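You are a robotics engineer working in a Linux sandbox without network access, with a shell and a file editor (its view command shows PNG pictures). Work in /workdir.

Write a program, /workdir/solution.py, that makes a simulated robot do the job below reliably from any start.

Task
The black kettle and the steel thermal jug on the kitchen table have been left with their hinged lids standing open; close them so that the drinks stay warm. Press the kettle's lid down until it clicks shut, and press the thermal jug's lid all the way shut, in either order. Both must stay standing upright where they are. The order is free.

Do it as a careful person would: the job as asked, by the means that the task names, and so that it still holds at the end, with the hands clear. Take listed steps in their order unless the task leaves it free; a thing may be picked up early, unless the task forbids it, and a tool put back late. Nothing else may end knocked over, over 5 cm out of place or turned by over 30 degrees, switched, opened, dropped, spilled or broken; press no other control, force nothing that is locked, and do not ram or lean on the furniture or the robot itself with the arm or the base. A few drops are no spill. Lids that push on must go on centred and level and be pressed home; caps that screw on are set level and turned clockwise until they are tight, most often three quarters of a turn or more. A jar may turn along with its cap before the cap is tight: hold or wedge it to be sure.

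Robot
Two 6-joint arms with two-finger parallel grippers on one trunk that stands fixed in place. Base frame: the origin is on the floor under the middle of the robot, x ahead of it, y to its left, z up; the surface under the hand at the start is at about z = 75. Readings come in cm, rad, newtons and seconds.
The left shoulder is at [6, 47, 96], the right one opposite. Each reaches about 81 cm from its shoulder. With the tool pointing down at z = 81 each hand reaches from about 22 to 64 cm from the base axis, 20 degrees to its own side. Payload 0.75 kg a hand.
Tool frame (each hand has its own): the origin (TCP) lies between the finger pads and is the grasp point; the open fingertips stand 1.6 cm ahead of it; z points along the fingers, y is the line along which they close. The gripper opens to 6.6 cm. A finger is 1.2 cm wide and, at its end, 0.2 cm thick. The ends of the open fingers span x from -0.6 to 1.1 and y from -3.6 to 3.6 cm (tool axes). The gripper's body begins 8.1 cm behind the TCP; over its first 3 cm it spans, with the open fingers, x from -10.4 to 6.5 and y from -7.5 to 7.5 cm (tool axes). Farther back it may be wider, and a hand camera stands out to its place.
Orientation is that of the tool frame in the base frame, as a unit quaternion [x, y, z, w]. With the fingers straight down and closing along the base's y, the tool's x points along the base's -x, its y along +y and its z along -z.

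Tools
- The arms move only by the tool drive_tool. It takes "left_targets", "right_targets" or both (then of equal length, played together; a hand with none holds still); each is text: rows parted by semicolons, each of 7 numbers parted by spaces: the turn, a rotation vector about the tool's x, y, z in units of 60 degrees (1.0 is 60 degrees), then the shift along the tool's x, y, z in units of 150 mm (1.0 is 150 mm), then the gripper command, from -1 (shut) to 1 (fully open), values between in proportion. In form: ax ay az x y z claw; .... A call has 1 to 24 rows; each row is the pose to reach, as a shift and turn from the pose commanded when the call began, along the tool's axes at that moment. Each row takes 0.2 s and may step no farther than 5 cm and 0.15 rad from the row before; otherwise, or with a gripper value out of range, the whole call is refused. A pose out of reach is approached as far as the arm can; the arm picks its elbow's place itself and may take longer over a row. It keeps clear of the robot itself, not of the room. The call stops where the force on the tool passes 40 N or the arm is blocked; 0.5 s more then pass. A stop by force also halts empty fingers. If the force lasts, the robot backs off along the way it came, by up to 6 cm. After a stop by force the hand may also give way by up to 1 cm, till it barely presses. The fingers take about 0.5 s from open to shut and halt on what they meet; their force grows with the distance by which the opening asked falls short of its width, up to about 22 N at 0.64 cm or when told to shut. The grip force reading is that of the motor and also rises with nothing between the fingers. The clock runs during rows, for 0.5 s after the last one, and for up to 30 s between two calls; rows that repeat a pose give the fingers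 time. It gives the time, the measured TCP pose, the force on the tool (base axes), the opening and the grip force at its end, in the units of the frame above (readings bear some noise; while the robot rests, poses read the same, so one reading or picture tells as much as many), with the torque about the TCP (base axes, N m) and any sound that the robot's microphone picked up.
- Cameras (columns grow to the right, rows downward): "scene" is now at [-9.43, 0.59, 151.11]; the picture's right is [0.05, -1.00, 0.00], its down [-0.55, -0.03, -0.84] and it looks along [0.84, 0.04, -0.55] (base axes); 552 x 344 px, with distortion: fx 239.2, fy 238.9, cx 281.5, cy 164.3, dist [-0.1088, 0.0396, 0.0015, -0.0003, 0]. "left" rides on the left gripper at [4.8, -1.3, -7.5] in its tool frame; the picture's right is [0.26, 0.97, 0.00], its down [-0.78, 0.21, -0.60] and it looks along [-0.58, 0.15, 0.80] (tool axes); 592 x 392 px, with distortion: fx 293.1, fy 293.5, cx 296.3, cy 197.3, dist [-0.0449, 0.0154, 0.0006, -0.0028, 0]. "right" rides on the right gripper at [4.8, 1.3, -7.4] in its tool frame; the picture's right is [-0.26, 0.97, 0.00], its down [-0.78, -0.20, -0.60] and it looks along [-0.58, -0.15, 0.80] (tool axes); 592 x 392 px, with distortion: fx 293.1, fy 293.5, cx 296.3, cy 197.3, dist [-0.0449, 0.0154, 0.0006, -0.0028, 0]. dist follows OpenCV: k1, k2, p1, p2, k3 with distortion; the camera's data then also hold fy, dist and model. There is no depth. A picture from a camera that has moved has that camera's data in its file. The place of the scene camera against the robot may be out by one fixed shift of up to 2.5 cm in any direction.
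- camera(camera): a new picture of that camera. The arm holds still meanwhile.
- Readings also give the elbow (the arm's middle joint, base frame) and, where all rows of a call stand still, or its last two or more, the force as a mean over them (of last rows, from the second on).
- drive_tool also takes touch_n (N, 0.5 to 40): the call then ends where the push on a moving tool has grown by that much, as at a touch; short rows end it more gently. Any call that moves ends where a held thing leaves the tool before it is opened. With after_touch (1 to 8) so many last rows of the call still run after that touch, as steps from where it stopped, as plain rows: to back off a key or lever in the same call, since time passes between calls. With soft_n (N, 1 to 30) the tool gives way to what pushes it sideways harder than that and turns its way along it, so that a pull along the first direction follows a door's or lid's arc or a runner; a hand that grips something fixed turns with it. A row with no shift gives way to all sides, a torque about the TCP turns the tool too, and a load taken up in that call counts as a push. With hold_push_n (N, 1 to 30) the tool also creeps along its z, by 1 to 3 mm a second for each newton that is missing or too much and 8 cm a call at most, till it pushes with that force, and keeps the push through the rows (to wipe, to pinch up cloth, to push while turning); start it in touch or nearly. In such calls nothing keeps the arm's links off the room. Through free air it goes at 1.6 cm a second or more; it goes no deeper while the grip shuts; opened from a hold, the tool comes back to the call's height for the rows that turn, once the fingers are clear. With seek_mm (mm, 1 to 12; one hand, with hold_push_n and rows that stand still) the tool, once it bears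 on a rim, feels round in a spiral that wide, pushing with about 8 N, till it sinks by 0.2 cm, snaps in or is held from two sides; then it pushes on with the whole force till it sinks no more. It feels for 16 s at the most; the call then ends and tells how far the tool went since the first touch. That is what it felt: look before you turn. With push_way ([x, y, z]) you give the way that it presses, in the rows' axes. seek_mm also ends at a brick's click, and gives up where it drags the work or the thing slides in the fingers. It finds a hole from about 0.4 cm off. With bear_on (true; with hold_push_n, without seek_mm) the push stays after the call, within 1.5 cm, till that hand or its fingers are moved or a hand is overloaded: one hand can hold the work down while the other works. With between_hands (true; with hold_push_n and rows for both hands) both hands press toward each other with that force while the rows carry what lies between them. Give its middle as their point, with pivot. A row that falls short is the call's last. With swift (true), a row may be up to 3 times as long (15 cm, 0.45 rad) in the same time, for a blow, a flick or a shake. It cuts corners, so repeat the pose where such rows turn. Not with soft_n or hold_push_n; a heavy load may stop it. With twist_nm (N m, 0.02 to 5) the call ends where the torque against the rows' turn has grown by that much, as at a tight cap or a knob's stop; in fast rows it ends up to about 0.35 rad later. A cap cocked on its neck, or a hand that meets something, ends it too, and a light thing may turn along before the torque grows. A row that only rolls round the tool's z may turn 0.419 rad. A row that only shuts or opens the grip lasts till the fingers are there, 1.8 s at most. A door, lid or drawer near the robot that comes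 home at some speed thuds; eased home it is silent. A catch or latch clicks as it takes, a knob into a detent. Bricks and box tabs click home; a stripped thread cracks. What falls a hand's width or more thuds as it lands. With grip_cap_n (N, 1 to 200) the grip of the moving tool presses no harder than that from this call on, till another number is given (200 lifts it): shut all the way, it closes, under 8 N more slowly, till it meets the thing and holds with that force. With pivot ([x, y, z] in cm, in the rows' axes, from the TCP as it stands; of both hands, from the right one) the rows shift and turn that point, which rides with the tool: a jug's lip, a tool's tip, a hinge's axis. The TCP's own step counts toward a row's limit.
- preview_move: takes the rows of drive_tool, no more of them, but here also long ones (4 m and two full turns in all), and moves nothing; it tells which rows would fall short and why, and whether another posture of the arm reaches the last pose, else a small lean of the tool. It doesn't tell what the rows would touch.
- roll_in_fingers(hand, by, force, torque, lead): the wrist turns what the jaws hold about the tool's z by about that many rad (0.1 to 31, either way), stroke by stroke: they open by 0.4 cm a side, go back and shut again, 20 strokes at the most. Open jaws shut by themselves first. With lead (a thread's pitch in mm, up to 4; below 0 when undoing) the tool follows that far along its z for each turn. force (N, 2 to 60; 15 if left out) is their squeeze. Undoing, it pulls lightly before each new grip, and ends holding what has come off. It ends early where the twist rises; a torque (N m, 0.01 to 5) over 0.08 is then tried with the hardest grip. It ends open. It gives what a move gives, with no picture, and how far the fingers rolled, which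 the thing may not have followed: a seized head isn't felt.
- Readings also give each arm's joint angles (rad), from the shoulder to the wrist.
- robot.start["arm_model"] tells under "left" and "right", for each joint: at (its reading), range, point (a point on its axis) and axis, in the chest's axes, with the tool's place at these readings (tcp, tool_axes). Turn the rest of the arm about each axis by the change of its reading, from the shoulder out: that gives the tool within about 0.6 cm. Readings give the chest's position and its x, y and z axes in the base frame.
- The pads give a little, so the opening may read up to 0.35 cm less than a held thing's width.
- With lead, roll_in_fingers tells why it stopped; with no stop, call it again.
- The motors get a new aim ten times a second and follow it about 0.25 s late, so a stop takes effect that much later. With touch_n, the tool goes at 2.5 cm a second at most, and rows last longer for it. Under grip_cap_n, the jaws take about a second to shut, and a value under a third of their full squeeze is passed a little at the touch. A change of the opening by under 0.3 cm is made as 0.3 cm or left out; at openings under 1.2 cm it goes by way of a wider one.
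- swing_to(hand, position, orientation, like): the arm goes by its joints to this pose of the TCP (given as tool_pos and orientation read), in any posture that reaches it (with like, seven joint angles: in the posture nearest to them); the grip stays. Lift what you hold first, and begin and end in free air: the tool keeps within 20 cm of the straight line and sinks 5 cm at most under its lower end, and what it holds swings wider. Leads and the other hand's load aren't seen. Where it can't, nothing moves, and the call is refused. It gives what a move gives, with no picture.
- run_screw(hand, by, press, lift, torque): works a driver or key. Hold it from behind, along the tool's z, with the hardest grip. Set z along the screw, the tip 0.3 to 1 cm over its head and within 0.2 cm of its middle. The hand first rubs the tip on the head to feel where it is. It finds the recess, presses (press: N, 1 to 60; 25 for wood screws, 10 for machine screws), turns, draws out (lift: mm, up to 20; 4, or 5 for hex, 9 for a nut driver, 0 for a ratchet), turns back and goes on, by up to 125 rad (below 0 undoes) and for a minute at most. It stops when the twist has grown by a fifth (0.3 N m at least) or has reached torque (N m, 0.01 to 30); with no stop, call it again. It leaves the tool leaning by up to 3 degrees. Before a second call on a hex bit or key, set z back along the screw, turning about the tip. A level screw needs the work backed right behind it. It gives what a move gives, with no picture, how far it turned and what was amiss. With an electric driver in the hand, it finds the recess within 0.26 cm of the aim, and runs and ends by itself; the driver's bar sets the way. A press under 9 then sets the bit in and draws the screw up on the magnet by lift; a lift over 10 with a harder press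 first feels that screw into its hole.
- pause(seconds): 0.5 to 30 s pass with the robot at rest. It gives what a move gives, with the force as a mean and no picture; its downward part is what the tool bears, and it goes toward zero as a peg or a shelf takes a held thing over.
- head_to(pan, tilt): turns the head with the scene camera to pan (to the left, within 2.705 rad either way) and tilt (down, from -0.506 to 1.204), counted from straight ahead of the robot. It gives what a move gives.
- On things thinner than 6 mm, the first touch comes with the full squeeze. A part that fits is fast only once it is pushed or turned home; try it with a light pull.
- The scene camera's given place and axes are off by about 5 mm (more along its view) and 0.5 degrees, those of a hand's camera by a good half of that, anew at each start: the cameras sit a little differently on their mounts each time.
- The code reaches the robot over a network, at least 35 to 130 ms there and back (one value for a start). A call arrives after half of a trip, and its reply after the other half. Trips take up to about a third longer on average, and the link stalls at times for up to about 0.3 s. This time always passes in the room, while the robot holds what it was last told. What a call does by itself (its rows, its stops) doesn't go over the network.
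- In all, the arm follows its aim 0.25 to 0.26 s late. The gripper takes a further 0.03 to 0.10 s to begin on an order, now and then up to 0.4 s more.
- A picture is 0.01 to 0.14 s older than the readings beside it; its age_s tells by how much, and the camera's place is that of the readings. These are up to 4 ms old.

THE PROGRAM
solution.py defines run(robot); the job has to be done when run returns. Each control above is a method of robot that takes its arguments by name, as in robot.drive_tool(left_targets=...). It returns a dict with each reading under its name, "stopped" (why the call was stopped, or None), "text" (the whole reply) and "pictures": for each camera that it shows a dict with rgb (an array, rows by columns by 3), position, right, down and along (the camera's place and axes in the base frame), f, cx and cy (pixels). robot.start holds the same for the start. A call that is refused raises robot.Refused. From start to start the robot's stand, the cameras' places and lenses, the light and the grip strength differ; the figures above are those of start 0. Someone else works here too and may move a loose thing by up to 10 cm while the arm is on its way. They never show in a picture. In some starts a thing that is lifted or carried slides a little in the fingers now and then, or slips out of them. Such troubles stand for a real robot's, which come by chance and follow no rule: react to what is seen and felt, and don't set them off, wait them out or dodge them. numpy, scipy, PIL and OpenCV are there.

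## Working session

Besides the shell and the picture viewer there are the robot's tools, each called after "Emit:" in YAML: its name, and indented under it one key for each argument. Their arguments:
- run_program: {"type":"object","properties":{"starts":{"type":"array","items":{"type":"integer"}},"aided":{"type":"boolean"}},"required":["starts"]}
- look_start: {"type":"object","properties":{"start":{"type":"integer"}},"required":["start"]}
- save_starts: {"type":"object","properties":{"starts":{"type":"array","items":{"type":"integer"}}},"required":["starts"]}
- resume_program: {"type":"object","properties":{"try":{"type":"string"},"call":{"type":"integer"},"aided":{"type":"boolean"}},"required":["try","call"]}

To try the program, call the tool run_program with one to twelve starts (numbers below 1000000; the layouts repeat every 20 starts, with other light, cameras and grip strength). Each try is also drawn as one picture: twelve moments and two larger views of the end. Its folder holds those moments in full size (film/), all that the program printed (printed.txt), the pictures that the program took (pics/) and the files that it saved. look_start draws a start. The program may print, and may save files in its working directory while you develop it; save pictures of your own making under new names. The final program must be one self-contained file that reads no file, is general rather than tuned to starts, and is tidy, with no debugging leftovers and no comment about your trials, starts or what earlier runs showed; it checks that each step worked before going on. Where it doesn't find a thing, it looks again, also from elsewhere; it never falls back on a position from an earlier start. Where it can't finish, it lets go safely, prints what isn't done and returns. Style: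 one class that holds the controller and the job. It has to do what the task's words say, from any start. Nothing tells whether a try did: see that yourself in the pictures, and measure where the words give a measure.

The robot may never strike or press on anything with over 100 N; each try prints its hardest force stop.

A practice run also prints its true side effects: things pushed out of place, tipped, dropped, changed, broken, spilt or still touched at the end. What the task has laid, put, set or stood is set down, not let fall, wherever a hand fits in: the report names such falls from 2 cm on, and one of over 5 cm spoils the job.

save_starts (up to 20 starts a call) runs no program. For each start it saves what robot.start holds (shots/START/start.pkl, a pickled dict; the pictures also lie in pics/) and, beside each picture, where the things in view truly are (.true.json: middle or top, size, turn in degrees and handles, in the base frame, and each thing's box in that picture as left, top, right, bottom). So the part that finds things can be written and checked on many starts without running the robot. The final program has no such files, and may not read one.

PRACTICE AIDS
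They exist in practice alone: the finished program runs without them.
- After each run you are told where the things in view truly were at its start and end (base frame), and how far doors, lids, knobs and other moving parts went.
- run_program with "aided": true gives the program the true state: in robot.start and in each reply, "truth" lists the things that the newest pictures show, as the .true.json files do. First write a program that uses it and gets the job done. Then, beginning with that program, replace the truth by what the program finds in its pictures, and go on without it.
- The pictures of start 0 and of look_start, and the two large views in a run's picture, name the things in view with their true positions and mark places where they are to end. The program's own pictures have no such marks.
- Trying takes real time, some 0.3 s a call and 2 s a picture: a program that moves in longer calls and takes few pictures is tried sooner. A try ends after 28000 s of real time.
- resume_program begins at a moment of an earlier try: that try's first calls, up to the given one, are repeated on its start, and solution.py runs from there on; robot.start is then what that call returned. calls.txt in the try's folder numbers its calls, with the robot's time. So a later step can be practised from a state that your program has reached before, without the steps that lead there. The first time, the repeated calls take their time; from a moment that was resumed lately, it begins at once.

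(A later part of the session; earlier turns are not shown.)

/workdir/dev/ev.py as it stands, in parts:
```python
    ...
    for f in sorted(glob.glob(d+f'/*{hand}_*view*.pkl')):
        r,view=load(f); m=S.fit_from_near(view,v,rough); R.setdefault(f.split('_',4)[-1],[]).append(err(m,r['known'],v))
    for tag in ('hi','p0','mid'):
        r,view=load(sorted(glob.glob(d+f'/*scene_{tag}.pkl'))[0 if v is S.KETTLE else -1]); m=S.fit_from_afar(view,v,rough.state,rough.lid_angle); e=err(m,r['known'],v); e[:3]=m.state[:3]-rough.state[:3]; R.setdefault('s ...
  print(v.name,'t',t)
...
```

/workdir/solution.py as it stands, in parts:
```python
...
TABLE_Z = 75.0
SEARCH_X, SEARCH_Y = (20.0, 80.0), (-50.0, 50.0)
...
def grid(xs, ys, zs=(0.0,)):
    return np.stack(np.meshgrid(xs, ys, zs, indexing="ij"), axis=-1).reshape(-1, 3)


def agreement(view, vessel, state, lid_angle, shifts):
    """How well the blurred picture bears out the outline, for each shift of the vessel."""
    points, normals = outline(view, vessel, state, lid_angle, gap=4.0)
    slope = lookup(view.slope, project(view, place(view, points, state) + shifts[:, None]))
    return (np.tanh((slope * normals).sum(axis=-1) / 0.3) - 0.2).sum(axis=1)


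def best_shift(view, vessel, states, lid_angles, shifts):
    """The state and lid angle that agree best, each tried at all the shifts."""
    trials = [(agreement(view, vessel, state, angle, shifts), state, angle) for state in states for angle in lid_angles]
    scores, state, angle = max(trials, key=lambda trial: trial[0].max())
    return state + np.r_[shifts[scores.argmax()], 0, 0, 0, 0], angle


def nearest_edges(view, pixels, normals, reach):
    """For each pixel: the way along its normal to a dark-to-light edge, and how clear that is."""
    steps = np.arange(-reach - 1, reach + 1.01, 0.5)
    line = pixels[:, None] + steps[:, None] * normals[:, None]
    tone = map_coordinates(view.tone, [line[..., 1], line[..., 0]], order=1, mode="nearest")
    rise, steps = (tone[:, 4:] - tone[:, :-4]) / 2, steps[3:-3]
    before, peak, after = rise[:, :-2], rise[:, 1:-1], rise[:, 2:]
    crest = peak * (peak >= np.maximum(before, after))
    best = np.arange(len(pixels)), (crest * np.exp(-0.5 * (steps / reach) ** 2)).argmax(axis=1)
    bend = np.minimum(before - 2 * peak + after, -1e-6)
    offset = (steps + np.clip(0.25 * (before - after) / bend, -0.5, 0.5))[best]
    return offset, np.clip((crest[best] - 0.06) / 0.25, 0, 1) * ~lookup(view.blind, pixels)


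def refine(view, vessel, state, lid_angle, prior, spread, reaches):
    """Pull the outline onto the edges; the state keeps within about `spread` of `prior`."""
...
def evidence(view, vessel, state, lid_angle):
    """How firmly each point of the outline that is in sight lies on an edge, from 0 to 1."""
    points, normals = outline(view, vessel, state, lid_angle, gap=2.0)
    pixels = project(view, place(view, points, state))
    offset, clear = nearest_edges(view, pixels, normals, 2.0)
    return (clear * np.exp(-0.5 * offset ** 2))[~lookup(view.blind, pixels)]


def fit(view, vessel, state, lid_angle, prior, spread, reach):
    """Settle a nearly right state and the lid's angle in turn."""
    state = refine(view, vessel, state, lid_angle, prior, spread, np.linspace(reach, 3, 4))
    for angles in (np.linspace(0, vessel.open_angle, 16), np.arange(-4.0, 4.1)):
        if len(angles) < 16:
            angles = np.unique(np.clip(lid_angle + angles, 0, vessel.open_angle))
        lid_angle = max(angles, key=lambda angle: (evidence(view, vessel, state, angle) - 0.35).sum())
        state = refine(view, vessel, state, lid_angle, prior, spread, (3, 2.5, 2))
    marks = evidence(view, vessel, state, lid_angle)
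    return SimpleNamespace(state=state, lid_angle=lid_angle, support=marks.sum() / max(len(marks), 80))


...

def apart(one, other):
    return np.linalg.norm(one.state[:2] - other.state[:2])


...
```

View /workdir/pics/s.png

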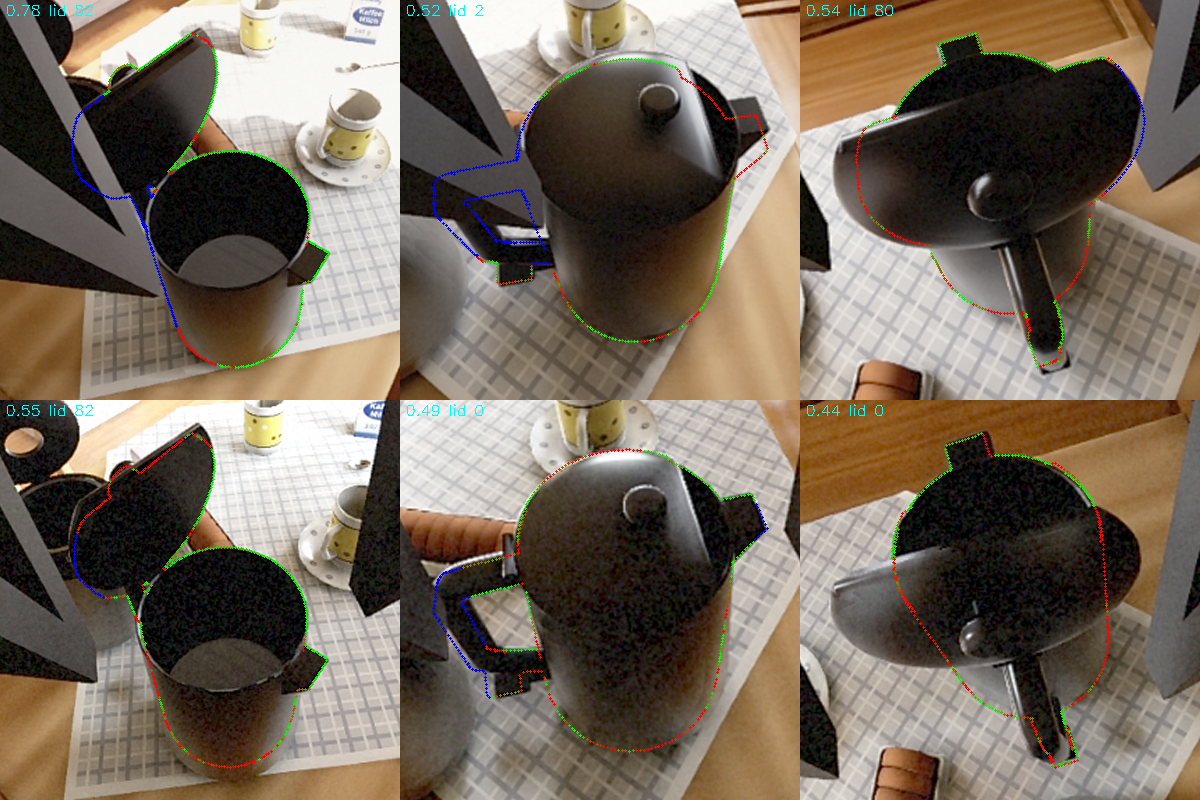

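```bash
cd /workdir && python3 - <<'E'
s=open('solution.py').read()
a=s.index('def best_shift'); b=s.index('def nearest_edges')
s=s[:a]+'''def best_shift(view, vessel, states, lid_angle, shifts):
    """The state that agrees best, each being tried at all the shifts."""
    trials = [(agreement(view, vessel, state, lid_angle, shifts), state) for state in states]
    scores, state = max(trials, key=lambda trial: trial[0].max())
    return state + np.r_[shifts[scores.argmax()], 0, 0, 0, 0]


'''+s[b:]
a=s.index('def fit(view'); b=s.index('def apart')
s=s[:a]+'''def judge(view, vessel, state, lid_angle):
    """A match: its support is the share of the outline on edges, its merit also counts length."""
    marks = evidence(view, vessel, state, lid_angle)
    return SimpleNamespace(state=state, lid_angle=lid_angle, merit=(marks - 0.35).sum(),
                           support=marks.sum() / max(len(marks), 80))


def best(matches):
    return max(matches, key=lambda match: match.merit)


def fit(view, vessel, seeds, prior, spread, reach):
    """The best match that grows from the seeds, which are pairs of a state and a lid angle."""
    match = best(judge(view, vessel, refine(view, vessel, state, angle, prior, spread, np.linspace(reach, 2, 6)), angle)
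                 for state, angle in seeds)
    for offsets in (np.arange(-90, 91, 5.0), np.arange(-4, 5, 1.0)):
        angles = np.unique(np.clip(match.lid_angle + offsets, 0, vessel.open_angle))
        angle = best(judge(view, vessel, match.state, angle) for angle in angles).lid_angle
        match = judge(view, vessel, refine(view, vessel, match.state, angle, prior, spread, (3, 2, 2)), angle)
    return match


def fit_from_afar(view, vessel, seeds):
    """The vessel in the scene camera's picture."""
    prior = np.r_[seeds[0][0][:2], TABLE_Z, seeds[0][0][3], 0, 0, 0]
    return fit(view, vessel, seeds, prior, np.array([5, 5, 1.0, 0.3, 0.005, 0.005, 0.005]), 4)


def fit_from_near(view, vessel, rough):
    """The vessel in a hand's picture, given its rough state."""
    prior = np.r_[rough[:2], TABLE_Z, rough[3], 0, 0, 0]
    span = np.arange(-6, 6.1, 0.6)
    seeds = [(best_shift(view, vessel, [prior + np.r_[0, 0, 0, 0, tilt]], angle, grid(span, span, (-1, 0, 1))), angle)
             for tilt in grid((-0.05, 0, 0.05), (-0.05, 0, 0.05)) for angle in (0.0, vessel.open_angle)]
    return fit(view, vessel, seeds, prior, np.array([3, 3, 0.6, 0.02, 0.04, 0.04, 0.035]), 6)


def candidates(view, vessel, count=4):
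    """Fits of the vessel at the places on the table that look most like its body."""
    tile = np.arange(10.0)
    scores = np.block([[agreement(view, vessel, np.r_[x + 5, y + 5, TABLE_Z, 0, 0, 0, 0], None,
                                  grid(tile - 5, tile - 5)).reshape(10, 10)
                        for y in np.arange(*SEARCH_Y, 10)] for x in np.arange(*SEARCH_X, 10)])
    peaks = np.argwhere(scores == maximum_filter(scores, size=9))
    span = np.arange(-2, 2.1, 0.5)
    for i, j in sorted(peaks, key=lambda peak: -scores[tuple(peak)])[:count]:
        turned = [np.r_[SEARCH_X[0] + i, SEARCH_Y[0] + j, TABLE_Z, yaw, 0, 0, 0]
                  for yaw in np.radians(np.arange(-180, 180, 12))]
        yield fit_from_afar(view, vessel, [(best_shift(view, vessel, turned, angle, grid(span, span)), angle)
                                           for angle in (vessel.open_angle, 0.0)])


'''+s[b:]
s=s.replace("    best = np.arange(len(pixels)), (crest * np.exp(-0.5 * (steps / reach) ** 2)).argmax(axis=1)","    pick = np.arange(len(pixels)), (crest * np.exp(-0.5 * (steps / reach) ** 2)).argmax(axis=1)").replace("0.5))[best]","0.5))[pick]").replace("crest[best]","crest[pick]")
open('solution.py','w').write(s)
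e=open('dev/ev.py').read()
e=e.replace("m=S.fit_from_near(view,v,rough);","t2=time.process_time(); m=S.fit_from_near(view,v,rough.state); t2=time.process_time()-t2;").replace("S.fit_from_afar(view,v,rough.state,rough.lid_angle)","S.fit_from_afar(view,v,[(rough.state,rough.lid_angle)])").replace("'t',t)","'t',t,t2)")
open('dev/ev.py','w').write(e)
E
(OMP_NUM_THREADS=1 python3 dev/ev.py k > /tmp/k.txt &  OMP_NUM_THREADS=1 python3 dev/ev.py j > /tmp/j.txt; wait); cat /tmp/k.txt /tmp/j.txt
```

```text
kettle t 1.4272388819999975 1.4143333049999995
first                  mean [  0.2   0.3  -0.8  -0.3 -34.1  80.6] sd [ 1.1  1.0  0.4  0.2 40.4  2.0] max [ 2.5  2.0  1.6  0.7 81.9] minsup 77
first false            mean [ 0.0  0.0  0.0  0.0 42.8 37.8] sd [0.0 0.0 0.0 0.0 3.3 3.9] max [ 0.0  0.0  0.0  0.0 50.5] minsup 31
end                    mean [ 0.2  0.2 -0.6  0.5 22.5 78.8] sd [ 1.1  1.0  0.4  0.3 29.1  2.6] max [ 2.5  1.8  1.4  1.3 82.0] minsup 74
end false              mean [ 0.0  0.0  0.0  0.0 41.1 37.8] sd [0.0 0.0 0.0 0.0 5.7 5.9] max [ 0.0  0.0  0.0  0.0 48.3] minsup 28
view0.pkl              mean [ 0.3 -0.0  0.2 -0.3  0.1 72.4] sd [0.3 0.6 0.3 0.4 0.0 4.0] max [0.8 1.3 0.7 1.1 0.1] minsup 63
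view1.pkl              mean [ 0.1 -0.0  0.1 -0.1  0.1 68.3] sd [0.4 0.4 0.3 0.5 0.0 3.6] max [0.8 0.9 0.5 1.1 0.1] minsup 64
shutview0.pkl          mean [ 0.1 -0.0  0.2 -0.4  5.8 62.3] sd [ 0.6  0.5  0.4  0.5 16.3  3.5] max [ 1.1  1.1  0.6  1.6 60.0] minsup 54
scene hi               mean [  0.0  -0.0  -0.0  -0.2 -34.8  79.6] sd [ 0.0  0.0  0.0  0.3 39.9  1.7] max [ 0.1  0.0  0.1  0.7 81.9] minsup 76
scene p0               mean [  0.0  -0.0  -0.0  -0.1 -61.6  78.8] sd [ 0.0  0.0  0.1  0.4 35.2  1.8] max [ 0.1  0.1  0.1  0.7 81.9] minsup 76
scene mid              mean [-0.1  0.0  0.2  0.3 12.0 77.1] sd [ 0.1  0.0  0.1  0.3 21.9  2.1] max [ 0.2  0.1  0.3  0.8 77.3] minsup 74
thermal jug t 1.4704098229999971 1.4916955260000009
first                  mean [-0.2  0.2 -0.3  0.2 -0.1 66.1] sd [1.1 1.0 0.3 0.4 0.3 2.9] max [2.0 1.8 1.0 0.7 1.0] minsup 61
first false            mean [ 0.0  0.0  0.0  0.0 44.9 21.2] sd [0.0 0.0 0.0 0.0 3.9 3.8] max [ 0.0  0.0  0.0  0.0 53.6] minsup 15
end                    mean [-0.4  0.2 -0.2  0.1  2.8 64.2] sd [1.2 1.0 0.3 0.4 1.8 2.9] max [2.0 1.8 0.9 0.8 7.0] minsup 60
end false              mean [ 0.0  0.0  0.0  0.0 42.5 21.7] sd [0.0 0.0 0.0 0.0 3.5 3.1] max [ 0.0  0.0  0.0  0.0 51.5] minsup 17
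view0.pkl              mean [ 0.2 -0.2  0.4 -0.1  0.0 75.4] sd [0.4 0.6 0.3 0.4 0.0 0.9] max [1.3 1.1 1.0 0.8 0.0] minsup 74
view1.pkl              mean [ 0.1 -0.2  0.2  0.1  0.0 71.4] sd [0.3 0.6 0.3 0.5 0.0 2.9] max [0.7 1.0 0.6 1.0 0.0] minsup 65
shutview0.pkl          mean [-0.1 -0.0  0.0  0.3  1.6 63.1] sd [0.6 0.6 0.4 0.6 0.5 3.0] max [1.1 1.2 0.8 1.1 2.0] minsup 57
scene hi               mean [-0.0 -0.0  0.0  0.2 -0.1 65.8] sd [0.0 0.0 0.0 0.4 0.3 3.2] max [0.1 0.0 0.1 0.7 1.0] minsup 61
scene p0               mean [-0.0 -0.0  0.0  0.3 -0.1 65.6] sd [0.0 0.0 0.0 0.4 0.3 3.0] max [0.1 0.0 0.1 0.7 1.0] minsup 61
scene mid              mean [-0.1  0.0  0.0 -0.1  0.4 65.0] sd [0.1 0.0 0.1 0.3 1.3 2.6] max [0.1 0.1 0.2 0.6 3.0] minsup 61
```

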